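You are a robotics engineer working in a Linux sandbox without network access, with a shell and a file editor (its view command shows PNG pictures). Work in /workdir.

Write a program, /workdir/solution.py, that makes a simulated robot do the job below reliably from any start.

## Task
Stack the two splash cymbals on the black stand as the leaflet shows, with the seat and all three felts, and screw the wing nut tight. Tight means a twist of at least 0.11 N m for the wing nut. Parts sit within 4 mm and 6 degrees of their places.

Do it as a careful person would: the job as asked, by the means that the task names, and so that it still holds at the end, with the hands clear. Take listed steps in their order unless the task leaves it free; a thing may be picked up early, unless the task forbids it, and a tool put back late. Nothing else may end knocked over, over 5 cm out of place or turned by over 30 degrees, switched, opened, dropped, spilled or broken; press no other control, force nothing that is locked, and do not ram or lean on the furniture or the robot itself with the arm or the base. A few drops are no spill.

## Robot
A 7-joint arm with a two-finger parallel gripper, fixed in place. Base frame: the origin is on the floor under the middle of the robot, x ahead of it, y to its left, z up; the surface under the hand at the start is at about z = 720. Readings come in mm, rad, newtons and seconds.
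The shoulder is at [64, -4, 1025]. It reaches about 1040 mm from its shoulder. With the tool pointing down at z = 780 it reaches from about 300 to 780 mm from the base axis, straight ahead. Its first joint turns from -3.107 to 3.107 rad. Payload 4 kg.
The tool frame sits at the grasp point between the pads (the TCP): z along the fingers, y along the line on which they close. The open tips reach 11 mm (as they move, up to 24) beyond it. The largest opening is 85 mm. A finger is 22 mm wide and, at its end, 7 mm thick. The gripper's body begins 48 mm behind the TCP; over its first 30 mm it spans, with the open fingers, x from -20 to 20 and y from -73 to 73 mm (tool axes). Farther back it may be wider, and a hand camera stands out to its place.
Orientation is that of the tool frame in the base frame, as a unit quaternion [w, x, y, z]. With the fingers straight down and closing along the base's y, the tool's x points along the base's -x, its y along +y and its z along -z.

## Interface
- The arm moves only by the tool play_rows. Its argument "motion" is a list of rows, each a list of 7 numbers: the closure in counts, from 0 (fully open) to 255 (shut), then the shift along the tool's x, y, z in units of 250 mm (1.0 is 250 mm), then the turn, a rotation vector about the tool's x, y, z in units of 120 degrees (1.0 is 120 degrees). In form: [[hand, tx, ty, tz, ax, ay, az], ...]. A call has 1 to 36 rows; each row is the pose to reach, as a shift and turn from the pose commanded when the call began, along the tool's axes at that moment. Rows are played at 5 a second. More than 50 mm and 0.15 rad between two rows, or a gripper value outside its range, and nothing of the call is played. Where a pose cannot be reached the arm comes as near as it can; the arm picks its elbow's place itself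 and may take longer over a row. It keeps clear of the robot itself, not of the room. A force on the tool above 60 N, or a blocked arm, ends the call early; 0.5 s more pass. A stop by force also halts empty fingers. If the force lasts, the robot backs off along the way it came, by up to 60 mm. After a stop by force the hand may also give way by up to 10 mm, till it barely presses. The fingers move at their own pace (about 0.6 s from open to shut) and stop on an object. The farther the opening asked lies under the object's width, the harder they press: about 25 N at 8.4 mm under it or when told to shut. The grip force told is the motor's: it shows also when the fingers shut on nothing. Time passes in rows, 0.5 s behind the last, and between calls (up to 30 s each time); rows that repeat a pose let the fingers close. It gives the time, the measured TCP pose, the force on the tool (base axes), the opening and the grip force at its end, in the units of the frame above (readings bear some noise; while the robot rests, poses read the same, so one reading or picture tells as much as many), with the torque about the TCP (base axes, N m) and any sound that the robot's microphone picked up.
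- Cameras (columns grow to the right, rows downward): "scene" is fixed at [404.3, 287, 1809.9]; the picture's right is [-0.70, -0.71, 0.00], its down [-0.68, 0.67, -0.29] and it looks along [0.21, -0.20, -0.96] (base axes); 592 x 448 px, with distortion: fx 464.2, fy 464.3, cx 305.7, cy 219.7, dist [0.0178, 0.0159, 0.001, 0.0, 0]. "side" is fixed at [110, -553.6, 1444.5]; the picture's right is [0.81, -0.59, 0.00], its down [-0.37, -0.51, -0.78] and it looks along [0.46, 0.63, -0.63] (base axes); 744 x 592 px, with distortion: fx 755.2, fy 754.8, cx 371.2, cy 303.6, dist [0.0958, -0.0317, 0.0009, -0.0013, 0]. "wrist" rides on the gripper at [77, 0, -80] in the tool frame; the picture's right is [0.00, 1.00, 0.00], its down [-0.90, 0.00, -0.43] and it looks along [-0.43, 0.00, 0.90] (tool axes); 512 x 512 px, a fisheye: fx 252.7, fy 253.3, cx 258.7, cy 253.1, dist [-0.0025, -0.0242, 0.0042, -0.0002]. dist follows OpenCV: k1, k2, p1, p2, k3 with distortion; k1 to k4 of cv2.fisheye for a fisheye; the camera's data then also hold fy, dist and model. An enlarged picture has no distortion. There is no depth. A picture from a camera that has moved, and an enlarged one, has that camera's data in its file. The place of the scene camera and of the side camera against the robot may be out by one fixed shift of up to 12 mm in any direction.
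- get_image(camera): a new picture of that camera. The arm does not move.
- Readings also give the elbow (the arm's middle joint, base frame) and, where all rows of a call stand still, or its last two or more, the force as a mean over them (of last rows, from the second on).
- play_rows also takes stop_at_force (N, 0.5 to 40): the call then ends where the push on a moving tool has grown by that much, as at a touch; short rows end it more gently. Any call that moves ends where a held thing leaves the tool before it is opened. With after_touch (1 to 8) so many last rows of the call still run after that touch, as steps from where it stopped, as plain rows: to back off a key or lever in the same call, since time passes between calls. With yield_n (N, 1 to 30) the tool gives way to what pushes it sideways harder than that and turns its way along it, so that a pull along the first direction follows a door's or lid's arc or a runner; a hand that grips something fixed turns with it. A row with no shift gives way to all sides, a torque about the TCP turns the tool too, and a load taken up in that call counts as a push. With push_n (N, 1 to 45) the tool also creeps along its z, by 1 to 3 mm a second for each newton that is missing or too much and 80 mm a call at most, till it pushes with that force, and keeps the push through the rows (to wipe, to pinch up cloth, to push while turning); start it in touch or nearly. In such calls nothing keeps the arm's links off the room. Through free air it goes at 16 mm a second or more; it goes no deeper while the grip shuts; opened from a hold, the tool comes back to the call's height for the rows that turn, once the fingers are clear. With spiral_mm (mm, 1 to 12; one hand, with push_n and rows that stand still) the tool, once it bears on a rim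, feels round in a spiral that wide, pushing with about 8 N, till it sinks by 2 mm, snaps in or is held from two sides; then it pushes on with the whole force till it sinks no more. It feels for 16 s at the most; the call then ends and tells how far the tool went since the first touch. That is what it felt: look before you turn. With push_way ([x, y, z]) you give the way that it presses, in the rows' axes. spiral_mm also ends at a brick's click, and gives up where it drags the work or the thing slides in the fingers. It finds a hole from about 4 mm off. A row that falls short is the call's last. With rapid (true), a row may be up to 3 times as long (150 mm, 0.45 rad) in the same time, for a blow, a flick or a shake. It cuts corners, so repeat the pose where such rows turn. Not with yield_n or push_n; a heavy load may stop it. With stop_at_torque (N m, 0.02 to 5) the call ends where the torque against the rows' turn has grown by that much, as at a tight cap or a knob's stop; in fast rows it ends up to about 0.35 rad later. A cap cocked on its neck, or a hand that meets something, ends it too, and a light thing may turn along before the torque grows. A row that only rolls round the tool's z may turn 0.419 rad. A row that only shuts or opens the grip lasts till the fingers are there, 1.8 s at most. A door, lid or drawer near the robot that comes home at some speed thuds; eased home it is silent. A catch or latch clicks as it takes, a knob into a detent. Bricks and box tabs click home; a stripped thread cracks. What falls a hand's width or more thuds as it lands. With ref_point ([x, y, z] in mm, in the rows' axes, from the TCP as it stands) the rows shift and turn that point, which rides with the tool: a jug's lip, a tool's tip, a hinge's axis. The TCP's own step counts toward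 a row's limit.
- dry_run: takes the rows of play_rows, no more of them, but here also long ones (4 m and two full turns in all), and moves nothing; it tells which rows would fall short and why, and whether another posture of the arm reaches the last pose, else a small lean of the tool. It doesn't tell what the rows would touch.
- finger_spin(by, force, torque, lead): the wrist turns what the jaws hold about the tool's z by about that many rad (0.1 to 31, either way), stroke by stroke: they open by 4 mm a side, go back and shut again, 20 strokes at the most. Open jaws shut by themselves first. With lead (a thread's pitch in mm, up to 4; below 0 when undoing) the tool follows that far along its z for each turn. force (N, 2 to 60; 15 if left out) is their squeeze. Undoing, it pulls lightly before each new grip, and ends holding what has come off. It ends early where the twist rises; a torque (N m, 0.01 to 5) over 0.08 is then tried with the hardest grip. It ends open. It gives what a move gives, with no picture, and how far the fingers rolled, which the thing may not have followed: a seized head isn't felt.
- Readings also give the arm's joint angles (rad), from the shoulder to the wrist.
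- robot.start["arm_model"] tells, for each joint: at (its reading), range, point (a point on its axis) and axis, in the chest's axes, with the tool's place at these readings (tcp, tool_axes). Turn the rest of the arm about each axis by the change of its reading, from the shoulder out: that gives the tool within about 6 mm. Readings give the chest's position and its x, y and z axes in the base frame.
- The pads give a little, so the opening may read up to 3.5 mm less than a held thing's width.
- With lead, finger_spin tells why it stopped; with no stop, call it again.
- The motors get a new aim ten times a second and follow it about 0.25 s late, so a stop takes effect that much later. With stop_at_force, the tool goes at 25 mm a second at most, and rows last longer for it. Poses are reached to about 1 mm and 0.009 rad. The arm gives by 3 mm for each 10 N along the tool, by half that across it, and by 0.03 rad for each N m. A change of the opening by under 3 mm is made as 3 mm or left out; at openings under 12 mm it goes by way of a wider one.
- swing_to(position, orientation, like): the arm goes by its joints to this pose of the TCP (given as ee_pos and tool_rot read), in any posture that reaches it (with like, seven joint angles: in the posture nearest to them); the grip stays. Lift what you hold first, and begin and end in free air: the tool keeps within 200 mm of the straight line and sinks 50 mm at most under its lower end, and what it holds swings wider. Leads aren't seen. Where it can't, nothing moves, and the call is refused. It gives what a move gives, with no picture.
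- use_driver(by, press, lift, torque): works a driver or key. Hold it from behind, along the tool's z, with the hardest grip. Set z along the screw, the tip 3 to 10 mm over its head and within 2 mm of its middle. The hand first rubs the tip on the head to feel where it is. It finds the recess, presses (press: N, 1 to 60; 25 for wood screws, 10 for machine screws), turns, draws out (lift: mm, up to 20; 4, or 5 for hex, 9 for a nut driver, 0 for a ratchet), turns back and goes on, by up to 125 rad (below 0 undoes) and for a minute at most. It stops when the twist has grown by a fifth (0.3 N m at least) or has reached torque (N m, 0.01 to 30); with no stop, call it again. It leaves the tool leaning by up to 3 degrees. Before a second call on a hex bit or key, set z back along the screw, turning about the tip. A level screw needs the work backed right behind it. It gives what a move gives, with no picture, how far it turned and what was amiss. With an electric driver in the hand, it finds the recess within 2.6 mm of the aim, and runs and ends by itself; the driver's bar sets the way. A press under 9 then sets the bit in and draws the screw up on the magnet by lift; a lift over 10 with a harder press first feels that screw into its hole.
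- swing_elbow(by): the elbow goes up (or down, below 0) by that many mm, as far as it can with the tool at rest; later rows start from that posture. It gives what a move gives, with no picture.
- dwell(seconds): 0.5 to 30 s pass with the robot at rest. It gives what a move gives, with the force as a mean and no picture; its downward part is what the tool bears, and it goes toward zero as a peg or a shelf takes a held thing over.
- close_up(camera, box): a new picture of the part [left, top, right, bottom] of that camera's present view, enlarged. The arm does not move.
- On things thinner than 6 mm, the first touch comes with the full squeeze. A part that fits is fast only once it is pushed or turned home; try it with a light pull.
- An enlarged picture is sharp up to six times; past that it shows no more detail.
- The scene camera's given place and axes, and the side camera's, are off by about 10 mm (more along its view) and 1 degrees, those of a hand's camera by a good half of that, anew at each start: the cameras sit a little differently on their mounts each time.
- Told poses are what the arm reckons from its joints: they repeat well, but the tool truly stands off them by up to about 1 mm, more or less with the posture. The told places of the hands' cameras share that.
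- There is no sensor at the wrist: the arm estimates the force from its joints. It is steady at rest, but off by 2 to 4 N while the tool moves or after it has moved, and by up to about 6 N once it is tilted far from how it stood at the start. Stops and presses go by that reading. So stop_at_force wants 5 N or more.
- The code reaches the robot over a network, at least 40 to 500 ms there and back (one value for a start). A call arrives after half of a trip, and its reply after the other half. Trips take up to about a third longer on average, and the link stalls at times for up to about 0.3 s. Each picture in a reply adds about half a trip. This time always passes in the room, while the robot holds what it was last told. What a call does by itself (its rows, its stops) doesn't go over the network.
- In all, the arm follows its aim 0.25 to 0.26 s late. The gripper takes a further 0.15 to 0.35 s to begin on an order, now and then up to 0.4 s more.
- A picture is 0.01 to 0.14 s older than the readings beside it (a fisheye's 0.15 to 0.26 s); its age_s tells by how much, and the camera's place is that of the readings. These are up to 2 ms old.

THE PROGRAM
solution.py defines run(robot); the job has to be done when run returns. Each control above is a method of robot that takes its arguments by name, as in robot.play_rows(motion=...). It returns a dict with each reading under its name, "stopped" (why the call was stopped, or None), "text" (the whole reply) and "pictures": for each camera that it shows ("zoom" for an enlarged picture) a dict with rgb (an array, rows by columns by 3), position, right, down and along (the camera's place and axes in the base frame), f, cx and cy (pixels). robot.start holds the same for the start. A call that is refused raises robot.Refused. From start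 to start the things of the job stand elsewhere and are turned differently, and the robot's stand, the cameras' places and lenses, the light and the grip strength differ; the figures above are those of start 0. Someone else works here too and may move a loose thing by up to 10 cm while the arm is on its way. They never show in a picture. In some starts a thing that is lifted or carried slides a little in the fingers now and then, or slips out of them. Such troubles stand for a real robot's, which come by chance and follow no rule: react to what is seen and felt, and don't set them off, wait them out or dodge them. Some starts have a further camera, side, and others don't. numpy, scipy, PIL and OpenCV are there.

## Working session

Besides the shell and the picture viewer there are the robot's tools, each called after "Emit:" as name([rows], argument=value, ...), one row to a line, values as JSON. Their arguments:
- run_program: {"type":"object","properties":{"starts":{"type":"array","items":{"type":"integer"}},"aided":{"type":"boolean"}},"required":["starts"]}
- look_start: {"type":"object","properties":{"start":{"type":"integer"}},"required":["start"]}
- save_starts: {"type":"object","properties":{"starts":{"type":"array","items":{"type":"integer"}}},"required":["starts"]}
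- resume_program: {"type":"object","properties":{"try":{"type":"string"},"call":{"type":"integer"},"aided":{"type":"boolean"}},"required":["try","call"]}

Start 0 reads:
t: 0.0
ee_pos: [336.2, 313.0, 1068.0]
tool_rot: [0.0, 0.0, 1.0, 0.0]
contact_force: [0.0, 0.0, 0.0]
torque: [0.0, 0.0, 0.0]
gripper_width: 85.2
gripper_force: 0.0
joint angles: [0.841, 0.26, -0.003, 1.484, 0.0, 1.398, 2.297]
elbow: [135.8, 76.8, 1431.1]
chest position: [0.2, -0.1, 1024.8]
chest axes: [[1.0, 0.0, 0.0], [0.0, 1.0, 0.0], [0.0, 0.0, 1.0]]
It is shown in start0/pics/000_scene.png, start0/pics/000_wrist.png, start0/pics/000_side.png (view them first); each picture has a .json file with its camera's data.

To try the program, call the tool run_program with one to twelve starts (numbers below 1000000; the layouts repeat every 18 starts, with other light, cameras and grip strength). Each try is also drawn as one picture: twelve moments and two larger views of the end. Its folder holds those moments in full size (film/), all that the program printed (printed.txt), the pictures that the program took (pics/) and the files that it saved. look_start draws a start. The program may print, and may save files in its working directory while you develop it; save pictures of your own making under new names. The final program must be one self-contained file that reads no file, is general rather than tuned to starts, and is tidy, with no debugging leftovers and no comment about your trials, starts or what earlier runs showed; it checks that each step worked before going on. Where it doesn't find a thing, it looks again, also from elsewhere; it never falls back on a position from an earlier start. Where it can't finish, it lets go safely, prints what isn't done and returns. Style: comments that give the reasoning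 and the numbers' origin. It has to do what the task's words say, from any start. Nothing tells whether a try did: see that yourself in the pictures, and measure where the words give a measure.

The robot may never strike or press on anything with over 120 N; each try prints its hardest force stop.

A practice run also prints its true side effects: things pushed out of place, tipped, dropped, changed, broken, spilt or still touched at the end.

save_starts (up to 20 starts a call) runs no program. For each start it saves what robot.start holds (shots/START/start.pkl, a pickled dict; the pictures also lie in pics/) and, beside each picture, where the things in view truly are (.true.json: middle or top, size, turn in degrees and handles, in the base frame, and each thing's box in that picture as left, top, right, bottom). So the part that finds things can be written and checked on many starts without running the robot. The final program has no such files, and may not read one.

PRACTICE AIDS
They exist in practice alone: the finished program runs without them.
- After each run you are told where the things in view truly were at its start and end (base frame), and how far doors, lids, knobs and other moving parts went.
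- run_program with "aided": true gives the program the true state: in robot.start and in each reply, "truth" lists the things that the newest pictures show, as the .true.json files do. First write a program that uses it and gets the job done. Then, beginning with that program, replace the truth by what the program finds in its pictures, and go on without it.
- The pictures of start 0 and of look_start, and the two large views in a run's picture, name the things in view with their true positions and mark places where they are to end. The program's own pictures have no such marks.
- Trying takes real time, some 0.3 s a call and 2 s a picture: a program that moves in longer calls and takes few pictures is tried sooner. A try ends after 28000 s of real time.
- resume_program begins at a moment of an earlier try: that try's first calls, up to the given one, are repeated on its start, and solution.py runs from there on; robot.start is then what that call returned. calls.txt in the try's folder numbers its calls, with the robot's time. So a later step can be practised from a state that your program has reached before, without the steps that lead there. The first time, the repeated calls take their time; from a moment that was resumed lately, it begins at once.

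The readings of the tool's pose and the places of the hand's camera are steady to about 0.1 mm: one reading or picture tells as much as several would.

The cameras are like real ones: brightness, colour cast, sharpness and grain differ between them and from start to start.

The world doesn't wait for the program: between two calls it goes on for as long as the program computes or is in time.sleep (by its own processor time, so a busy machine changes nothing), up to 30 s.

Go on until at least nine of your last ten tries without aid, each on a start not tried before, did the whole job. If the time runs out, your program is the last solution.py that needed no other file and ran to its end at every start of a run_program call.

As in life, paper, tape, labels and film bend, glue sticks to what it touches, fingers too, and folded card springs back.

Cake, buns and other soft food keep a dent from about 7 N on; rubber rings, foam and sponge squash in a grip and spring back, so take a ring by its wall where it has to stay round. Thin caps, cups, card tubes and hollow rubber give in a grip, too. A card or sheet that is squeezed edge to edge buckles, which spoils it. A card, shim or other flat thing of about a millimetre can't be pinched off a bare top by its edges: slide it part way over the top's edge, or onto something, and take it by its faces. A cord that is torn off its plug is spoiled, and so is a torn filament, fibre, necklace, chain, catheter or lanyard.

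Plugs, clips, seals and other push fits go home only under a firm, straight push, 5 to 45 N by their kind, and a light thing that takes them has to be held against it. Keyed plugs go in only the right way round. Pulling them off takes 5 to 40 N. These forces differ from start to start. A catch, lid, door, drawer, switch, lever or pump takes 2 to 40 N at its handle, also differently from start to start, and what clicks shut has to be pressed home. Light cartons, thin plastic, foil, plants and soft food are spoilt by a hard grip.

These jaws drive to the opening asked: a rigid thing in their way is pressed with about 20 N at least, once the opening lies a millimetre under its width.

```bash
cd /workdir; ls -laR . | head -50; cat start0/pics/*.json; nproc; free -g; python3 -c "import numpy, scipy, cv2, PIL; print(numpy.__version__, scipy.__version__, cv2.__version__, PIL.__version__)"
```

```text
.:
total 16
drwxr-xr-x  4 agent agent 4096 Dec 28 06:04 .
drwxr-xr-x 22 root  root  4096 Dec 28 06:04 ..
drwxr-xr-x  2 agent agent 4096 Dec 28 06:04 pics
drwxr-xr-x  3 agent agent 4096 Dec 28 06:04 start0

./pics:
total 8
drwxr-xr-x 2 agent agent 4096 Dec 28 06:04 .
drwxr-xr-x 4 agent agent 4096 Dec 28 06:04 ..

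./start0:
total 12
drwxr-xr-x 3 agent agent 4096 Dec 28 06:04 .
drwxr-xr-x 4 agent agent 4096 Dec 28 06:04 ..
drwxr-xr-x 2 agent agent 4096 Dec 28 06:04 pics

./start0/pics:
total 1340
drwxr-xr-x 2 agent agent   4096 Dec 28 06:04 .
drwxr-xr-x 3 agent agent   4096 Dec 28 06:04 ..
-rw-r--r-- 1 agent agent    268 Jan  1  1970 000_scene.json
-rw-r--r-- 1 agent agent 344802 Jan  1  1970 000_scene.png
-rw-r--r-- 1 agent agent    276 Jan  1  1970 000_side.json
-rw-r--r-- 1 agent agent 653120 Jan  1  1970 000_side.png
-rw-r--r-- 1 agent agent    269 Jan  1  1970 000_wrist.json
-rw-r--r-- 1 agent agent 344908 Jan  1  1970 000_wrist.png
{"position": [404.3, 287.0, 1809.9], "right": [-0.7025, -0.7116, 0.0], "down": [-0.681, 0.6723, -0.2902], "along": [0.2065, -0.2039, -0.957], "f": 464.2, "cx": 305.7, "cy": 219.7, "fy": 464.3, "dist": [0.0178, 0.0159, 0.001, 0.0, 0], "model": "radial", "age_s": 0.088}{"position": [110.0, -553.6, 1444.5], "right": [0.8066, -0.5911, 0.0], "down": [-0.3702, -0.5052, -0.7796], "along": [0.4608, 0.6288, -0.6263], "f": 755.2, "cx": 371.2, "cy": 303.6, "fy": 754.8, "dist": [0.0958, -0.0317, 0.0009, -0.0013, 0], "model": "radial", "age_s": 0.074}{"position": [259.8, 312.1, 1147.9], "right": [-0.0015, 1.0, 0.0005], "down": [0.9029, 0.0011, 0.4297], "along": [0.4297, 0.0011, -0.9029], "f": 252.7, "cx": 258.7, "cy": 253.1, "fy": 253.3, "dist": [-0.0025, -0.0242, 0.0042, -0.0002], "model": "fisheye", "age_s": 0.2}2
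               total        used        free      shared  buff/cache   available
Mem:               3           0           3           0           0           3
Swap:              0           0           0
2.3.5 1.16.1 4.12.0 12.3.0
```

View /workdir/start0/pics/000_scene.png

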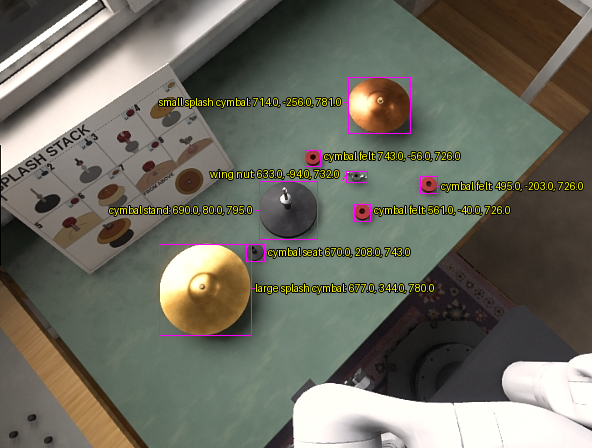

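View /workdir/start0/pics/000_wrist.png

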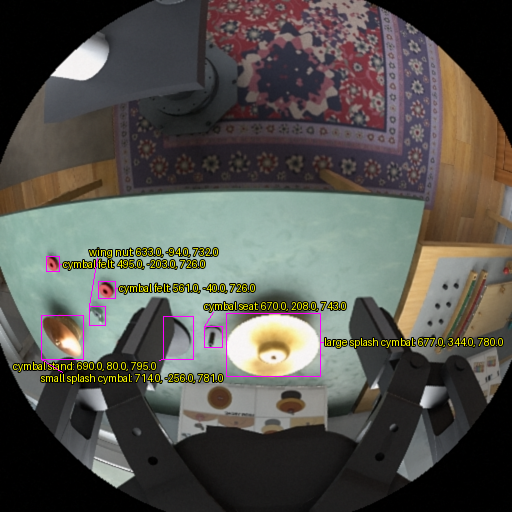

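View /workdir/start0/pics/000_side.png

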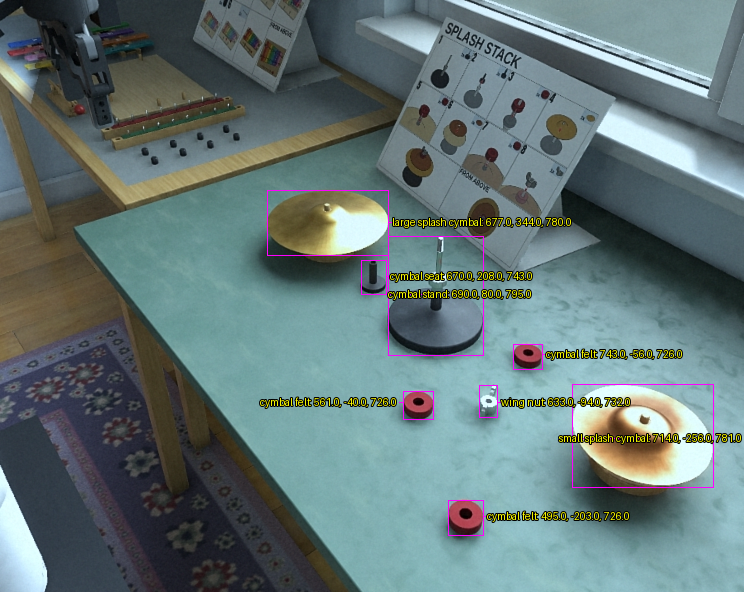

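Emit:
save_starts(starts=[0,1,2,3,4,5,6,7,8,9,10,11,12,13,14,15,16,17])

```text
shots/0: start.pkl, pics/000_scene.true.json, pics/000_wrist.true.json, pics/000_side.true.json
shots/1: start.pkl, pics/000_scene.true.json, pics/000_wrist.true.json, pics/000_side.true.json
shots/2: start.pkl, pics/000_scene.true.json, pics/000_wrist.true.json, pics/000_side.true.json
shots/3: start.pkl, pics/000_scene.true.json, pics/000_wrist.true.json, pics/000_side.true.json
shots/4: start.pkl, pics/000_scene.true.json, pics/000_wrist.true.json, pics/000_side.true.json
shots/5: start.pkl, pics/000_scene.true.json, pics/000_wrist.true.json, pics/000_side.true.json
shots/6: start.pkl, pics/000_scene.true.json, pics/000_wrist.true.json, pics/000_side.true.json
shots/7: start.pkl, pics/000_scene.true.json, pics/000_wrist.true.json, pics/000_side.true.json
shots/8: start.pkl, pics/000_scene.true.json, pics/000_wrist.true.json, pics/000_side.true.json
shots/9: start.pkl, pics/000_scene.true.json, pics/000_wrist.true.json, pics/000_side.true.json
shots/10: start.pkl, pics/000_scene.true.json, pics/000_wrist.true.json, pics/000_side.true.json
shots/11: start.pkl, pics/000_scene.true.json, pics/000_wrist.true.json, pics/000_side.true.json
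shots/12: start.pkl, pics/000_scene.true.json, pics/000_wrist.true.json, pics/000_side.true.json
shots/13: start.pkl, pics/000_scene.true.json, pics/000_wrist.true.json, pics/000_side.true.json
shots/14: start.pkl, pics/000_scene.true.json, pics/000_wrist.true.json, pics/000_side.true.json
shots/15: start.pkl, pics/000_scene.true.json, pics/000_wrist.true.json, pics/000_side.true.json
shots/16: start.pkl, pics/000_scene.true.json, pics/000_wrist.true.json, pics/000_side.true.json
shots/17: start.pkl, pics/000_scene.true.json, pics/000_wrist.true.json, pics/000_side.true.json
```

```bash
cd /workdir; ls -R shots | head -40; cat shots/0/pics/*.true.json; python3 -c "
import pickle
d=pickle.load(open('shots/0/start.pkl','rb'))
for k,v in d.items():
    if k=='pictures':
        for c,p in v.items(): print(c,{a:(b if a!='rgb' else b.shape) for a,b in p.items()})
    else: print(k,v)
"
```

```text
shots:
0
1
10
11
12
13
14
15
16
17
2
3
4
5
6
7
8
9

shots/0:
pics
start.pkl

shots/0/pics:
000_scene.json
000_scene.png
000_scene.true.json
000_side.json
000_side.png
000_side.true.json
000_wrist.json
000_wrist.png
000_wrist.true.json

shots/1:
pics
start.pkl

shots/1/pics:
{"time_s": 0.0, "things": [{"name": "cymbal stand", "centre": [690.0, 80.0, 795.0], "size": [140.0, 140.0, 151.0], "yaw": -91.0, "tilt": 0, "foot_top_z": [720.0, 871.0], "box": [259, 181, 317, 239]}, {"name": "cymbal seat", "centre": [670.0, 208.0, 743.0], "size": [40.0, 40.0, 46.0], "yaw": -92.0, "tilt": 0, "foot_top_z": [720.0, 766.0], "box": [246, 244, 264, 261]}, {"name": "cymbal felt", "centre": [495.0, -203.0, 726.0], "size": [38.0, 38.0, 13.0], "yaw": 57.0, "tilt": 0, "foot_top_z": [720.0, 733.0], "box": [420, 176, 437, 193]}, {"name": "large splash cymbal", "centre": [677.0, 344.0, 780.0], "size": [200.0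, 200.0, 23.0], "yaw": -65.0, "tilt": 0, "foot_top_z": [768.0, 791.0], "box": [159, 244, 251, 335]}, {"name": "cymbal felt", "centre": [743.0, -56.0, 726.0], "size": [38.0, 38.0, 13.0], "yaw": 140.0, "tilt": 0, "foot_top_z": [720.0, 733.0], "box": [305, 150, 320, 166]}, {"name": "small splash cymbal", "centre": [714.0, -256.0, 781.0], "size": [152.0, 152.0, 20.0], "yaw": -92.0, "tilt": 0, "foot_top_z": [771.0, 791.0], "box": [348, 77, 410, 133]}, {"name": "cymbal felt", "centre": [561.0, -40.0, 726.0], "size": [38.0, 38.0, 13.0], "yaw": -74.0, "tilt": 0, "foot_top_z": [720.0, 733.0], "box": [354, 204, 370, 221]}, {"name": "wing nut", "centre": [633.0, -94.0, 732.0], "size": [51.0, 22.0, 25.0], "yaw": -151.0, "tilt": 0, "foot_top_z": [720.0, 745.0], "box": [346, 171, 367, 182]}]}{"time_s": 0.0, "things": [{"name": "cymbal stand", "centre": [690.0, 80.0, 795.0], "size": [140.0, 140.0, 151.0], "yaw": -91.0, "tilt": 0, "foot_top_z": [720.0, 871.0], "box": [388, 236, 483, 355]}, {"name": "cymbal seat", "centre": [670.0, 208.0, 743.0], "size": [40.0, 40.0, 46.0], "yaw": -92.0, "tilt": 0, "foot_top_z": [720.0, 766.0], "box": [361, 260, 386, 294]}, {"name": "cymbal felt", "centre": [495.0, -203.0, 726.0], "size": [38.0, 38.0, 13.0], "yaw": 57.0, "tilt": 0, "foot_top_z": [720.0, 733.0], "box": [448, 500, 483, 535]}, {"name": "large splash cymbal", "centre": [677.0, 344.0, 780.0], "size": [200.0, 200.0, 23.0], "yaw": -65.0, "tilt": 0, "foot_top_z": [768.0, 791.0], "box": [267, 190, 388, 255]}, {"name": "cymbal felt", "centre": [743.0, -56.0, 726.0], "size": [38.0, 38.0, 13.0], "yaw": 140.0, "tilt": 0, "foot_top_z": [720.0, 733.0], "box": [513, 344, 542, 369]}, {"name": "small splash cymbal", "centre": [714.0, -256.0, 781.0], "size": [152.0, 152.0, 20.0], "yaw": -92.0, "tilt": 0, "foot_top_z":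 [771.0, 791.0], "box": [572, 384, 713, 487]}, {"name": "cymbal felt", "centre": [561.0, -40.0, 726.0], "size": [38.0, 38.0, 13.0], "yaw": -74.0, "tilt": 0, "foot_top_z": [720.0, 733.0], "box": [403, 391, 433, 419]}, {"name": "wing nut", "centre": [633.0, -94.0, 732.0], "size": [51.0, 22.0, 25.0], "yaw": -151.0, "tilt": 0, "foot_top_z": [720.0, 745.0], "box": [479, 385, 497, 417]}]}{"time_s": 0.0, "things": [{"name": "cymbal stand", "centre": [690.0, 80.0, 795.0], "size": [140.0, 140.0, 151.0], "yaw": -91.0, "tilt": 0, "foot_top_z": [720.0, 871.0], "box": [163, 316, 193, 359]}, {"name": "cymbal seat", "centre": [670.0, 208.0, 743.0], "size": [40.0, 40.0, 46.0], "yaw": -92.0, "tilt": 0, "foot_top_z": [720.0, 766.0], "box": [204, 326, 222, 347]}, {"name": "cymbal felt", "centre": [495.0, -203.0, 726.0], "size": [38.0, 38.0, 13.0], "yaw": 57.0, "tilt": 0, "foot_top_z": [720.0, 733.0], "box": [46, 256, 59, 271]}, {"name": "large splash cymbal", "centre": [677.0, 344.0, 780.0], "size": [200.0, 200.0, 23.0], "yaw": -65.0, "tilt": 0, "foot_top_z": [768.0, 791.0], "box": [226, 313, 320, 376]}, {"name": "cymbal felt", "centre": [743.0, -56.0, 726.0], "size": [38.0, 38.0, 13.0], "yaw": 140.0, "tilt": 0, "foot_top_z": [720.0, 733.0]}, {"name": "small splash cymbal", "centre": [714.0, -256.0, 781.0], "size": [152.0, 152.0, 20.0], "yaw": -92.0, "tilt": 0, "foot_top_z": [771.0, 791.0], "box": [41, 315, 83, 359]}, {"name": "cymbal felt", "centre": [561.0, -40.0, 726.0], "size": [38.0, 38.0, 13.0], "yaw": -74.0, "tilt": 0, "foot_top_z": [720.0, 733.0], "box": [98, 281, 115, 298]}, {"name": "wing nut", "centre": [633.0, -94.0, 732.0], "size": [51.0, 22.0, 25.0], "yaw": -151.0, "tilt": 0, "foot_top_z": [720.0, 745.0], "box": [89, 306, 105, 325]}]}stopped None
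text t: 0.0
ee_pos: [336.2, 313.0, 1068.0]
tool_rot: [0.0, 0.0, 1.0, 0.0]
contact_force: [0.0, 0.0, 0.0]
torque: [0.0, 0.0, 0.0]
gripper_width: 85.2
gripper_force: 0.0
joint angles: [0.841, 0.26, -0.003, 1.484, 0.0, 1.398, 2.297]
elbow: [135.8, 76.8, 1431.1]
chest position: [0.2, -0.1, 1024.8]
chest axes: [[1.0, 0.0, 0.0], [0.0, 1.0, 0.0], [0.0, 0.0, 1.0]]
t 0.0
ee_pos [336.2, 313.0, 1068.0]
tool_rot [0.0, 0.0, 1.0, 0.0]
contact_force [0.0, 0.0, 0.0]
torque [0.0, 0.0, 0.0]
gripper_width 85.2
gripper_force 0.0
joint angles [0.841, 0.26, -0.003, 1.484, 0.0, 1.398, 2.297]
elbow [135.8, 76.8, 1431.1]
chest position [0.2, -0.1, 1024.8]
chest axes [[1.0, 0.0, 0.0], [0.0, 1.0, 0.0], [0.0, 0.0, 1.0]]
scene {'position': array([ 404.3,  287. , 1809.9]), 'right': array([-0.7025, -0.7116,  0.    ]), 'down': array([-0.681 ,  0.6723, -0.2902]), 'along': array([ 0.2065, -0.2039, -0.957 ]), 'f': 464.2, 'cx': 305.7, 'cy': 219.7, 'fy': 464.3, 'dist': array([0.0178, 0.0159, 0.001 , 0.    , 0.    ]), 'model': 'radial', 'age_s': 0.088, 'rgb': (448, 592, 3)}
wrist {'position': array([ 259.8,  312.1, 1147.9]), 'right': array([-1.5e-03,  1.0e+00,  5.0e-04]), 'down': array([0.9029, 0.0011, 0.4297]), 'along': array([ 0.4297,  0.0011, -0.9029]), 'f': 252.7, 'cx': 258.7, 'cy': 253.1, 'fy': 253.3, 'dist': array([-0.0025, -0.0242,  0.0042, -0.0002]), 'model': 'fisheye', 'age_s': 0.2, 'rgb': (512, 512, 3)}
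side {'position': array([ 110. , -553.6, 1444.5]), 'right': array([ 0.8066, -0.5911,  0.    ]), 'down': array([-0.3702, -0.5052, -0.7796]), 'along': array([ 0.4608,  0.6288, -0.6263]), 'f': 755.2, 'cx': 371.2, 'cy': 303.6, 'fy': 754.8, 'dist': array([ 0.0958, -0.0317,  0.0009, -0.0013,  0.    ]), 'model': 'radial', 'age_s': 0.074, 'rgb': (592, 744, 3)}
arm_model {'at': [0.84107, 0.2597, -0.00332, 1.48423, 0.00017, 1.39801, 2.29738], 'range': [[-3.05433, 3.05433], [-2.19911, 2.19911], [-3.05433, 3.05433], [0.03491, 2.53073], [-3.05433, 3.05433], [-2.04204, 2.04204], [-3.05433, 3.05433]], 'point': [[60.0, 0.0, -128.4], [64.0, -3.6, 0.0], [104.8, 32.4, 203.3], [136.0, 77.0, 406.6], [267.6, 234.7, 370.7], [336.8, 312.8, 352.5], [336.5, 313.0, 185.0]], 'axis': [[0.0, 0.0, 1.0], [-0.7454, 0.6667, 0.0], [-0.1712, -0.1915, -0.9664], [-0.7475, 0.6642, 0.0009], [-0.6542, -0.7365, 0.1724], [-0.7476, 0.6642, 0.0007], [0.0008, -0.0001, 1.0]], 'slides': [False, False, False, False, False, False, False], 'tcp': [336.4, 313.0, 43.0], 'tool_axes': [[-1.0, -0.0002, 0.0008], [-0.0002, 1.0, 0.0001], [-0.0008, 0.0001, -1.0]]}
```

```bash
cd /workdir; mkdir -p tmp; cat > tools_m.py <<'E'
import pickle, json, numpy as np, cv2
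from PIL import Image
def montage(ims, cols, path, size=None):
    if size: ims=[cv2.resize(i,size,interpolation=cv2.INTER_AREA if size[0]<i.shape[1] else cv2.INTER_CUBIC) for i in ims]
    h=max(i.shape[0] for i in ims); w=max(i.shape[1] for i in ims)
    rows=(len(ims)+cols-1)//cols
    M=np.zeros((rows*h,cols*w,3),np.uint8)
    for k,i in enumerate(ims):
        M[k//cols*h:k//cols*h+i.shape[0],k%cols*w:k%cols*w+i.shape[1]]=i
    Image.fromarray(M).save(path)
E
python3 -c "
from tools_m import *
ims=[]
for s in range(18):
    d=pickle.load(open(f'shots/{s}/start.pkl','rb'))
    ims.append(d['pictures']['scene']['rgb'])
    t=json.load(open(f'shots/{s}/pics/000_scene.true.json'))
    print(s,d['ee_pos'],d['tool_rot'],d['chest position'],d['joint angles'],list(d['pictures']), d['pictures']['scene']['position'], d['pictures']['scene']['rgb'].shape)
    for th in t['things']: print('    ',th['name'],th['centre'],th['size'],th['yaw'],th['foot_top_z'],'box' in th)
montage(ims[:9],3,'tmp/a.png'); montage(ims[9:],3,'tmp/b.png')
"
```

```text
0 [336.2, 313.0, 1068.0] [0.0, 0.0, 1.0, 0.0] [0.2, -0.1, 1024.8] [0.841, 0.26, -0.003, 1.484, 0.0, 1.398, 2.297] ['scene', 'wrist', 'side'] [ 404.3  287.  1809.9] (448, 592, 3)
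     cymbal stand [690.0, 80.0, 795.0] [140.0, 140.0, 151.0] -91.0 [720.0, 871.0] True
     cymbal seat [670.0, 208.0, 743.0] [40.0, 40.0, 46.0] -92.0 [720.0, 766.0] True
     cymbal felt [495.0, -203.0, 726.0] [38.0, 38.0, 13.0] 57.0 [720.0, 733.0] True
     large splash cymbal [677.0, 344.0, 780.0] [200.0, 200.0, 23.0] -65.0 [768.0, 791.0] True
     cymbal felt [743.0, -56.0, 726.0] [38.0, 38.0, 13.0] 140.0 [720.0, 733.0] True
     small splash cymbal [714.0, -256.0, 781.0] [152.0, 152.0, 20.0] -92.0 [771.0, 791.0] True
     cymbal felt [561.0, -40.0, 726.0] [38.0, 38.0, 13.0] -74.0 [720.0, 733.0] True
     wing nut [633.0, -94.0, 732.0] [51.0, 22.0, 25.0] -151.0 [720.0, 745.0] True
1 [365.9, -278.9, 1037.9] [0.0, 0.0, 1.0, 0.0] [-0.0, -0.1, 1024.8] [-0.627, 0.264, 0.152, 1.578, -0.042, 1.302, -2.356] ['scene', 'wrist', 'side'] [ 441.7   -7.9 1828.7] (448, 592, 3)
     cymbal stand [686.0, -6.0, 795.0] [140.0, 140.0, 151.0] -91.0 [720.0, 871.0] True
     cymbal seat [842.0, -46.0, 743.0] [40.0, 40.0, 46.0] -98.0 [720.0, 766.0] True
     cymbal felt [629.0, 109.0, 726.0] [38.0, 38.0, 13.0] -11.0 [720.0, 733.0] True
     large splash cymbal [608.0, 271.0, 780.0] [200.0, 200.0, 23.0] -79.0 [768.0, 791.0] True
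     cymbal felt [475.0, 0.0, 726.0] [38.0, 38.0, 13.0] -177.0 [720.0, 733.0] True
     small splash cymbal [765.0, -236.0, 781.0] [152.0, 152.0, 20.0] -70.0 [771.0, 791.0] True
     cymbal felt [484.0, 90.0, 726.0] [38.0, 38.0, 13.0] 114.0 [720.0, 733.0] True
     wing nut [618.0, -318.0, 732.0] [51.0, 22.0, 25.0] -57.0 [720.0, 745.0] True
2 [543.8, 8.8, 1010.5] [0.001, 0.001, 1.0, 0.0] [0.1, 0.0, 1025.1] [-0.499, 0.599, -0.906, 1.377, 0.468, 1.384, 2.737] ['scene', 'wrist', 'side'] [ 805.1   74.6 2160.2] (448, 592, 3)
     cymbal stand [599.0, -30.0, 795.0] [140.0, 140.0, 151.0] 130.0 [720.0, 871.0] True
     cymbal seat [450.0, 62.0, 743.0] [40.0, 40.0, 46.0] 169.0 [720.0, 766.0] True
     cymbal felt [468.0, -171.0, 726.0] [38.0, 38.0, 13.0] 17.0 [720.0, 733.0] True
     large splash cymbal [586.0, 341.0, 780.0] [200.0, 200.0, 23.0] -67.0 [768.0, 791.0] True
     cymbal felt [595.0, -181.0, 726.0] [38.0, 38.0, 13.0] 98.0 [720.0, 733.0] True
     small splash cymbal [628.0, -275.0, 781.0] [152.0, 152.0, 20.0] -90.0 [771.0, 791.0] True
     cymbal felt [629.0, 200.0, 726.0] [38.0, 38.0, 13.0] -172.0 [720.0, 733.0] True
     wing nut [444.0, -98.0, 732.0] [51.0, 22.0, 25.0] -23.0 [720.0, 745.0] False
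     cymbal rest [628.0, -275.0, 760.0] [100.0, 100.0, 80.0] -90.0 [720.0, 800.0] True
     cymbal rest [586.0, 341.0, 760.0] [100.0, 100.0, 80.0] -67.0 [720.0, 800.0] True
3 [504.3, 202.4, 972.2] [0.0, 0.001, 1.0, 0.0] [-0.0, -0.0, 1024.9] [0.01, 0.583, -0.693, 1.445, 0.379, 1.25, 2.398] ['scene', 'wrist', 'side'] [ 797.7 -168.8 1780.3] (448, 592, 3)
     cymbal stand [651.0, -36.0, 795.0] [140.0, 140.0, 151.0] 41.0 [720.0, 871.0] True
     cymbal seat [441.0, 173.0, 743.0] [40.0, 40.0, 46.0] 175.0 [720.0, 766.0] True
     cymbal felt [601.0, 115.0, 726.0] [38.0, 38.0, 13.0] -105.0 [720.0, 733.0] True
     large splash cymbal [544.0, 279.0, 780.0] [200.0, 200.0, 23.0] -93.0 [768.0, 791.0] True
     cymbal felt [486.0, -22.0, 726.0] [38.0, 38.0, 13.0] -144.0 [720.0, 733.0] True
     small splash cymbal [496.0, -301.0, 781.0] [152.0, 152.0, 20.0] -72.0 [771.0, 791.0] True
     cymbal felt [627.0, -220.0, 726.0] [38.0, 38.0, 13.0] -175.0 [720.0, 733.0] True
     wing nut [388.0, -60.0, 732.0] [51.0, 22.0, 25.0] 84.0 [720.0, 745.0] True
     cymbal rest [544.0, 279.0, 760.0] [100.0, 100.0, 80.0] -93.0 [720.0, 800.0] True
     leaflet [809.0, 330.0, 853.0] [420.0, 193.0, 265.0] -101.0 [720.0, 985.0] True
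4 [486.6, -242.5, 1025.1] [0.0, 0.0, 1.0, 0.0] [0.0, 0.0, 1024.8] [-0.141, 0.489, 0.621, 1.356, -0.281, 1.384, -2.384] ['scene', 'wrist', 'side'] [ 428.1  261.5 1778.3] (448, 592, 3)
     cymbal stand [681.0, -7.0, 795.0] [140.0, 140.0, 151.0] -95.0 [720.0, 871.0] True
     cymbal seat [761.0, 128.0, 743.0] [40.0, 40.0, 46.0] 107.0 [720.0, 766.0] True
     cymbal felt [848.0, -40.0, 726.0] [38.0, 38.0, 13.0] 19.0 [720.0, 733.0] True
     large splash cymbal [717.0, 258.0, 780.0] [200.0, 200.0, 23.0] -116.0 [768.0, 791.0] True
     cymbal felt [545.0, 9.0, 726.0] [38.0, 38.0, 13.0] -102.0 [720.0, 733.0] True
     small splash cymbal [587.0, -208.0, 781.0] [152.0, 152.0, 20.0] -96.0 [771.0, 791.0] True
     cymbal felt [573.0, 208.0, 726.0] [38.0, 38.0, 13.0] -6.0 [720.0, 733.0] True
     wing nut [689.0, 141.0, 732.0] [51.0, 22.0, 25.0] 153.0 [720.0, 745.0] True
     cymbal rest [587.0, -208.0, 760.0] [100.0, 100.0, 80.0] -96.0 [720.0, 800.0] True
5 [442.9, -123.1, 1061.0] [0.0, 0.0, 1.0, 0.0] [-0.0, -0.0, 1024.8] [0.012, 0.23, 0.421, 1.562, -0.096, 1.37, -2.724] ['scene', 'wrist', 'side'] [ 234.4 -153.4 2144.2] (448, 592, 3)
     cymbal stand [713.0, -32.0, 795.0] [140.0, 140.0, 151.0] 106.0 [720.0, 871.0] True
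     cymbal seat [858.0, -122.0, 743.0] [40.0, 40.0, 46.0] -100.0 [720.0, 766.0] True
     cymbal felt [715.0, -161.0, 726.0] [38.0, 38.0, 13.0] 95.0 [720.0, 733.0] True
     large splash cymbal [732.0, 275.0, 780.0] [200.0, 200.0, 23.0] -100.0 [768.0, 791.0] True
     cymbal felt [534.0, -222.0, 726.0] [38.0, 38.0, 13.0] 152.0 [720.0, 733.0] True
     small splash cymbal [793.0, -330.0, 781.0] [152.0, 152.0, 20.0] -101.0 [771.0, 791.0] True
     cymbal felt [561.0, 18.0, 726.0] [38.0, 38.0, 13.0] 112.0 [720.0, 733.0] True
     wing nut [647.0, -217.0, 732.0] [51.0, 22.0, 25.0] 53.0 [720.0, 745.0] True
6 [463.0, 190.6, 1036.3] [0.0, 0.0, 1.0, 0.0] [0.1, -0.0, 1024.9] [-0.026, 0.428, -0.707, 1.454, 0.279, 1.361, 2.447] ['scene', 'wrist', 'side'] [ 361.8   21.3 1832.7] (448, 592, 3)
     cymbal stand [642.0, 75.0, 795.0] [140.0, 140.0, 151.0] -103.0 [720.0, 871.0] True
     cymbal seat [476.0, 37.0, 743.0] [40.0, 40.0, 46.0] 171.0 [720.0, 766.0] True
     cymbal felt [414.0, -95.0, 726.0] [38.0, 38.0, 13.0] -23.0 [720.0, 733.0] True
     large splash cymbal [630.0, 398.0, 780.0] [200.0, 200.0, 23.0] -126.0 [768.0, 791.0] True
     cymbal felt [479.0, -98.0, 726.0] [38.0, 38.0, 13.0] -3.0 [720.0, 733.0] True
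     small splash cymbal [700.0, -224.0, 781.0] [152.0, 152.0, 20.0] -78.0 [771.0, 791.0] True
     cymbal felt [576.0, 242.0, 726.0] [38.0, 38.0, 13.0] -25.0 [720.0, 733.0] True
     wing nut [642.0, -99.0, 732.0] [51.0, 22.0, 25.0] 129.0 [720.0, 745.0] True
     cymbal rest [630.0, 398.0, 760.0] [100.0, 100.0, 80.0] -126.0 [720.0, 800.0] False
7 [539.1, 67.9, 1010.7] [0.0, 0.0, 1.0, 0.0] [-0.1, 0.1, 1024.9] [-0.394, 0.618, -0.951, 1.374, 0.499, 1.4, 2.592] ['scene', 'wrist', 'side'] [ 437.  137. 1810.] (448, 592, 3)
     cymbal stand [721.0, 21.0, 795.0] [140.0, 140.0, 151.0] -75.0 [720.0, 871.0] True
     cymbal seat [532.0, 287.0, 743.0] [40.0, 40.0, 46.0] 95.0 [720.0, 766.0] True
     cymbal felt [654.0, -151.0, 726.0] [38.0, 38.0, 13.0] 170.0 [720.0, 733.0] True
     large splash cymbal [666.0, 321.0, 780.0] [200.0, 200.0, 23.0] -111.0 [768.0, 791.0] True
     cymbal felt [738.0, -150.0, 726.0] [38.0, 38.0, 13.0] -6.0 [720.0, 733.0] True
     small splash cymbal [841.0, -268.0, 781.0] [152.0, 152.0, 20.0] -89.0 [771.0, 791.0] True
     cymbal felt [737.0, 193.0, 726.0] [38.0, 38.0, 13.0] -162.0 [720.0, 733.0] True
     wing nut [891.0, 19.0, 732.0] [51.0, 22.0, 25.0] 173.0 [720.0, 745.0] True
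     cymbal rest [666.0, 321.0, 760.0] [100.0, 100.0, 80.0] -111.0 [720.0, 800.0] True
8 [511.3, -49.0, 1065.6] [0.0, 0.0, 1.0, 0.0] [0.1, 0.0, 1024.9] [0.267, 0.368, 0.565, 1.384, -0.195, 1.443, -2.848] ['scene', 'wrist', 'side'] [ 770.7  -69.1 1767.4] (448, 592, 3)
     cymbal stand [633.0, 9.0, 795.0] [140.0, 140.0, 151.0] -93.0 [720.0, 871.0] True
     cymbal seat [468.0, -88.0, 743.0] [40.0, 40.0, 46.0] 169.0 [720.0, 766.0] True
     cymbal felt [604.0, 246.0, 726.0] [38.0, 38.0, 13.0] 46.0 [720.0, 733.0] True
     large splash cymbal [498.0, 246.0, 780.0] [200.0, 200.0, 23.0] -72.0 [768.0, 791.0] True
     cymbal felt [782.0, -108.0, 726.0] [38.0, 38.0, 13.0] -118.0 [720.0, 733.0] True
     small splash cymbal [570.0, -287.0, 781.0] [152.0, 152.0, 20.0] -92.0 [771.0, 791.0] True
     cymbal felt [675.0, -133.0, 726.0] [38.0, 38.0, 13.0] 83.0 [720.0, 733.0] True
     wing nut [333.0, -193.0, 732.0] [51.0, 22.0, 25.0] 66.0 [720.0, 745.0] True
     cymbal rest [570.0, -287.0, 760.0] [100.0, 100.0, 80.0] -92.0 [720.0, 800.0] True
     cymbal rest [498.0, 246.0, 760.0] [100.0, 100.0, 80.0] -72.0 [720.0, 800.0] True
9 [454.4, -69.2, 1069.5] [0.0, 0.0, 1.0, 0.0] [0.1, -0.0, 1024.9] [0.168, 0.223, 0.442, 1.545, -0.096, 1.395, -2.861] ['scene', 'wrist', 'side'] [ 253.6  327.3 1696.5] (448, 592, 3)
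     cymbal stand [711.0, 27.0, 795.0] [140.0, 140.0, 151.0] -98.0 [720.0, 871.0] True
     cymbal seat [455.0, 236.0, 743.0] [40.0, 40.0, 46.0] 101.0 [720.0, 766.0] True
     cymbal felt [564.0, 67.0, 726.0] [38.0, 38.0, 13.0] -95.0 [720.0, 733.0] True
     large splash cymbal [517.0, 408.0, 780.0] [200.0, 200.0, 23.0] -97.0 [768.0, 791.0] True
     cymbal felt [555.0, -39.0, 726.0] [38.0, 38.0, 13.0] 130.0 [720.0, 733.0] True
     small splash cymbal [548.0, -189.0, 781.0] [152.0, 152.0, 20.0] -81.0 [771.0, 791.0] True
     cymbal felt [469.0, 30.0, 726.0] [38.0, 38.0, 13.0] 131.0 [720.0, 733.0] True
     wing nut [378.0, -103.0, 732.0] [51.0, 22.0, 25.0] 129.0 [720.0, 745.0] True
     cymbal rest [548.0, -189.0, 760.0] [100.0, 100.0, 80.0] -81.0 [720.0, 800.0] True
10 [522.7, -149.0, 1001.7] [0.0, 0.0, 1.0, 0.0] [0.1, 0.1, 1024.7] [0.127, 0.511, 0.716, 1.429, -0.339, 1.326, -2.534] ['scene', 'wrist', 'side'] [ 601.   254.5 1809.2] (448, 592, 3)
     cymbal stand [689.0, -7.0, 795.0] [140.0, 140.0, 151.0] 108.0 [720.0, 871.0] True
     cymbal seat [718.0, 137.0, 743.0] [40.0, 40.0, 46.0] -99.0 [720.0, 766.0] True
     cymbal felt [464.0, -188.0, 726.0] [38.0, 38.0, 13.0] 125.0 [720.0, 733.0] True
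     large splash cymbal [582.0, 310.0, 780.0] [200.0, 200.0, 23.0] -97.0 [768.0, 791.0] True
     cymbal felt [458.0, -53.0, 726.0] [38.0, 38.0, 13.0] 167.0 [720.0, 733.0] True
     small splash cymbal [751.0, -214.0, 781.0] [152.0, 152.0, 20.0] -65.0 [771.0, 791.0] True
     cymbal felt [632.0, -147.0, 726.0] [38.0, 38.0, 13.0] -70.0 [720.0, 733.0] True
     wing nut [511.0, 112.0, 732.0] [51.0, 22.0, 25.0] -124.0 [720.0, 745.0] True
     cymbal rest [751.0, -214.0, 760.0] [100.0, 100.0, 80.0] -65.0 [720.0, 800.0] True
11 [407.7, 358.5, 983.2] [0.001, -0.001, 1.0, 0.0] [0.2, 0.0, 1024.9] [0.803, 0.499, 0.007, 1.4, -0.003, 1.241, 2.347] ['scene', 'wrist', 'side'] [ 382.6   36.5 1822. ] (448, 592, 3)
     cymbal stand [651.0, -36.0, 795.0] [140.0, 140.0, 151.0] -97.0 [720.0, 871.0] True
     cymbal seat [480.0, -145.0, 743.0] [40.0, 40.0, 46.0] -117.0 [720.0, 766.0] True
     cymbal felt [487.0, 35.0, 726.0] [38.0, 38.0, 13.0] -144.0 [720.0, 733.0] True
     large splash cymbal [620.0, 219.0, 780.0] [200.0, 200.0, 23.0] -109.0 [768.0, 791.0] True
     cymbal felt [835.0, -122.0, 726.0] [38.0, 38.0, 13.0] 157.0 [720.0, 733.0] True
     small splash cymbal [638.0, -361.0, 781.0] [152.0, 152.0, 20.0] -101.0 [771.0, 791.0] True
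     cymbal felt [788.0, 81.0, 726.0] [38.0, 38.0, 13.0] -139.0 [720.0, 733.0] True
     wing nut [670.0, -194.0, 732.0] [51.0, 22.0, 25.0] 111.0 [720.0, 745.0] True
     cymbal rest [620.0, 219.0, 760.0] [100.0, 100.0, 80.0] -109.0 [720.0, 800.0] True
     pin cap [511.0, 685.0, 726.0] [13.0, 13.0, 13.0] -90.0 [720.0, 733.0] False
     pin cap [571.0, 685.0, 726.0] [13.0, 13.0, 13.0] -90.0 [720.0, 733.0] True
12 [509.4, 188.8, 1003.8] [-0.001, 0.0, 1.0, -0.001] [0.2, 0.0, 1024.8] [0.003, 0.545, -0.66, 1.381, 0.333, 1.33, 2.47] ['scene', 'wrist', 'side'] [ 466.6 -159.9 1848.8] (448, 592, 3)
     cymbal stand [542.0, 72.0, 795.0] [140.0, 140.0, 151.0] 179.0 [720.0, 871.0] True
     cymbal seat [451.0, -49.0, 743.0] [40.0, 40.0, 46.0] -31.0 [720.0, 766.0] True
     cymbal felt [638.0, 226.0, 726.0] [38.0, 38.0, 13.0] -47.0 [720.0, 733.0] True
     large splash cymbal [562.0, 368.0, 780.0] [200.0, 200.0, 23.0] -59.0 [768.0, 791.0] True
     cymbal felt [720.0, 20.0, 726.0] [38.0, 38.0, 13.0] 45.0 [720.0, 733.0] True
     small splash cymbal [700.0, -276.0, 781.0] [152.0, 152.0, 20.0] -70.0 [771.0, 791.0] True
     cymbal felt [482.0, 187.0, 726.0] [38.0, 38.0, 13.0] 15.0 [720.0, 733.0] True
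     wing nut [544.0, -240.0, 732.0] [51.0, 22.0, 25.0] 16.0 [720.0, 745.0] True
     cymbal rest [562.0, 368.0, 760.0] [100.0, 100.0, 80.0] -59.0 [720.0, 800.0] False
     leaflet [869.0, 359.0, 853.0] [420.0, 193.0, 265.0] -104.0 [720.0, 985.0] True
13 [473.6, 204.3, 996.1] [0.001, 0.0, 1.0, 0.001] [0.0, 0.1, 1024.9] [0.045, 0.48, -0.635, 1.497, 0.291, 1.258, 2.426] ['scene', 'wrist', 'side'] [ 354.1 -166.4 1801.6] (448, 592, 3)
     cymbal stand [729.0, 95.0, 795.0] [140.0, 140.0, 151.0] -87.0 [720.0, 871.0] True
     cymbal seat [720.0, 280.0, 743.0] [40.0, 40.0, 46.0] 117.0 [720.0, 766.0] True
     cymbal felt [659.0, -264.0, 726.0] [38.0, 38.0, 13.0] 65.0 [720.0, 733.0] True
     large splash cymbal [588.0, 357.0, 780.0] [200.0, 200.0, 23.0] -71.0 [768.0, 791.0] True
     cymbal felt [473.0, -99.0, 726.0] [38.0, 38.0, 13.0] 109.0 [720.0, 733.0] True
     small splash cymbal [538.0, -250.0, 781.0] [152.0, 152.0, 20.0] -109.0 [771.0, 791.0] True
     cymbal felt [511.0, 43.0, 726.0] [38.0, 38.0, 13.0] 149.0 [720.0, 733.0] True
     wing nut [610.0, 88.0, 732.0] [51.0, 22.0, 25.0] -63.0 [720.0, 745.0] True
     cymbal rest [588.0, 357.0, 760.0] [100.0, 100.0, 80.0] -71.0 [720.0, 800.0] False
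14 [503.5, -206.4, 990.4] [0.001, 0.001, 1.0, 0.0] [0.3, 0.1, 1024.8] [-0.033, 0.517, 0.658, 1.443, -0.321, 1.288, -2.428] ['scene', 'wrist', 'side'] [ 348.5  443.6 1733.2] (448, 592, 3)
     cymbal stand [679.0, 18.0, 795.0] [140.0, 140.0, 151.0] -29.0 [720.0, 871.0] True
     cymbal seat [466.0, 206.0, 743.0] [40.0, 40.0, 46.0] 69.0 [720.0, 766.0] True
     cymbal felt [523.0, 76.0, 726.0] [38.0, 38.0, 13.0] 167.0 [720.0, 733.0] True
     large splash cymbal [580.0, 412.0, 780.0] [200.0, 200.0, 23.0] -115.0 [768.0, 791.0] True
     cymbal felt [488.0, -46.0, 726.0] [38.0, 38.0, 13.0] 100.0 [720.0, 733.0] True
     small splash cymbal [684.0, -201.0, 781.0] [152.0, 152.0, 20.0] -75.0 [771.0, 791.0] True
     cymbal felt [556.0, 173.0, 726.0] [38.0, 38.0, 13.0] 65.0 [720.0, 733.0] True
     wing nut [569.0, -208.0, 732.0] [51.0, 22.0, 25.0] -141.0 [720.0, 745.0] True
     cymbal rest [684.0, -201.0, 760.0] [100.0, 100.0, 80.0] -75.0 [720.0, 800.0] True
15 [518.9, 160.8, 964.8] [0.0, 0.0, 1.0, -0.001] [0.2, 0.1, 1024.9] [-0.108, 0.6, -0.744, 1.466, 0.417, 1.239, 2.456] ['scene', 'wrist', 'side'] [ 368.   -48.8 1809.7] (448, 592, 3)
     cymbal stand [595.0, -60.0, 795.0] [140.0, 140.0, 151.0] -94.0 [720.0, 871.0] True
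     cymbal seat [568.0, 115.0, 743.0] [40.0, 40.0, 46.0] 26.0 [720.0, 766.0] True
     cymbal felt [752.0, -174.0, 726.0] [38.0, 38.0, 13.0] 16.0 [720.0, 733.0] True
     large splash cymbal [743.0, 255.0, 780.0] [200.0, 200.0, 23.0] -83.0 [768.0, 791.0] True
     cymbal felt [565.0, -181.0, 726.0] [38.0, 38.0, 13.0] -164.0 [720.0, 733.0] True
     small splash cymbal [627.0, -342.0, 781.0] [152.0, 152.0, 20.0] -83.0 [771.0, 791.0] True
     cymbal felt [728.0, -249.0, 726.0] [38.0, 38.0, 13.0] -75.0 [720.0, 733.0] True
     wing nut [777.0, -56.0, 732.0] [51.0, 22.0, 25.0] 178.0 [720.0, 745.0] True
     cymbal rest [743.0, 255.0, 760.0] [100.0, 100.0, 80.0] -83.0 [720.0, 800.0] True
16 [458.6, -42.4, 1070.3] [0.001, 0.0, 1.0, 0.0] [-0.1, -0.1, 1025.0] [2.115, -0.763, 1.388, 1.559, 0.756, 1.703, 2.473] ['scene', 'wrist', 'side'] [ 325.5  123.1 1861. ] (448, 592, 3)
     cymbal stand [615.0, 38.0, 795.0] [140.0, 140.0, 151.0] -93.0 [720.0, 871.0] True
     cymbal seat [530.0, 155.0, 743.0] [40.0, 40.0, 46.0] -111.0 [720.0, 766.0] True
     cymbal felt [475.0, -87.0, 726.0] [38.0, 38.0, 13.0] -70.0 [720.0, 733.0] True
     large splash cymbal [670.0, 367.0, 780.0] [200.0, 200.0, 23.0] -90.0 [768.0, 791.0] True
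     cymbal felt [745.0, -68.0, 726.0] [38.0, 38.0, 13.0] 85.0 [720.0, 733.0] True
     small splash cymbal [740.0, -276.0, 781.0] [152.0, 152.0, 20.0] -74.0 [771.0, 791.0] True
     cymbal felt [712.0, 201.0, 726.0] [38.0, 38.0, 13.0] -125.0 [720.0, 733.0] True
     wing nut [833.0, -123.0, 732.0] [51.0, 22.0, 25.0] 128.0 [720.0, 745.0] True
17 [474.7, 264.6, 1029.0] [-0.001, -0.001, 1.0, 0.0] [0.0, 0.1, 1024.6] [0.391, 0.473, -0.284, 1.316, 0.131, 1.372, 2.471] ['scene', 'wrist', 'side'] [ 317.9 -216.9 2121.2] (448, 592, 3)
     cymbal stand [555.0, 65.0, 795.0] [140.0, 140.0, 151.0] -102.0 [720.0, 871.0] True
     cymbal seat [407.0, 298.0, 743.0] [40.0, 40.0, 46.0] 34.0 [720.0, 766.0] True
     cymbal felt [728.0, 108.0, 726.0] [38.0, 38.0, 13.0] 174.0 [720.0, 733.0] True
     large splash cymbal [530.0, 331.0, 780.0] [200.0, 200.0, 23.0] -95.0 [768.0, 791.0] True
     cymbal felt [430.0, 5.0, 726.0] [38.0, 38.0, 13.0] -108.0 [720.0, 733.0] True
     small splash cymbal [587.0, -249.0, 781.0] [152.0, 152.0, 20.0] -91.0 [771.0, 791.0] True
     cymbal felt [430.0, 172.0, 726.0] [38.0, 38.0, 13.0] -30.0 [720.0, 733.0] True
     wing nut [586.0, -164.0, 732.0] [51.0, 22.0, 25.0] 14.0 [720.0, 745.0] True
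     cymbal rest [530.0, 331.0, 760.0] [100.0, 100.0, 80.0] -95.0 [720.0, 800.0] False
     leaflet [784.0, 403.0, 853.0] [420.0, 193.0, 265.0] -80.0 [720.0, 985.0] True
```

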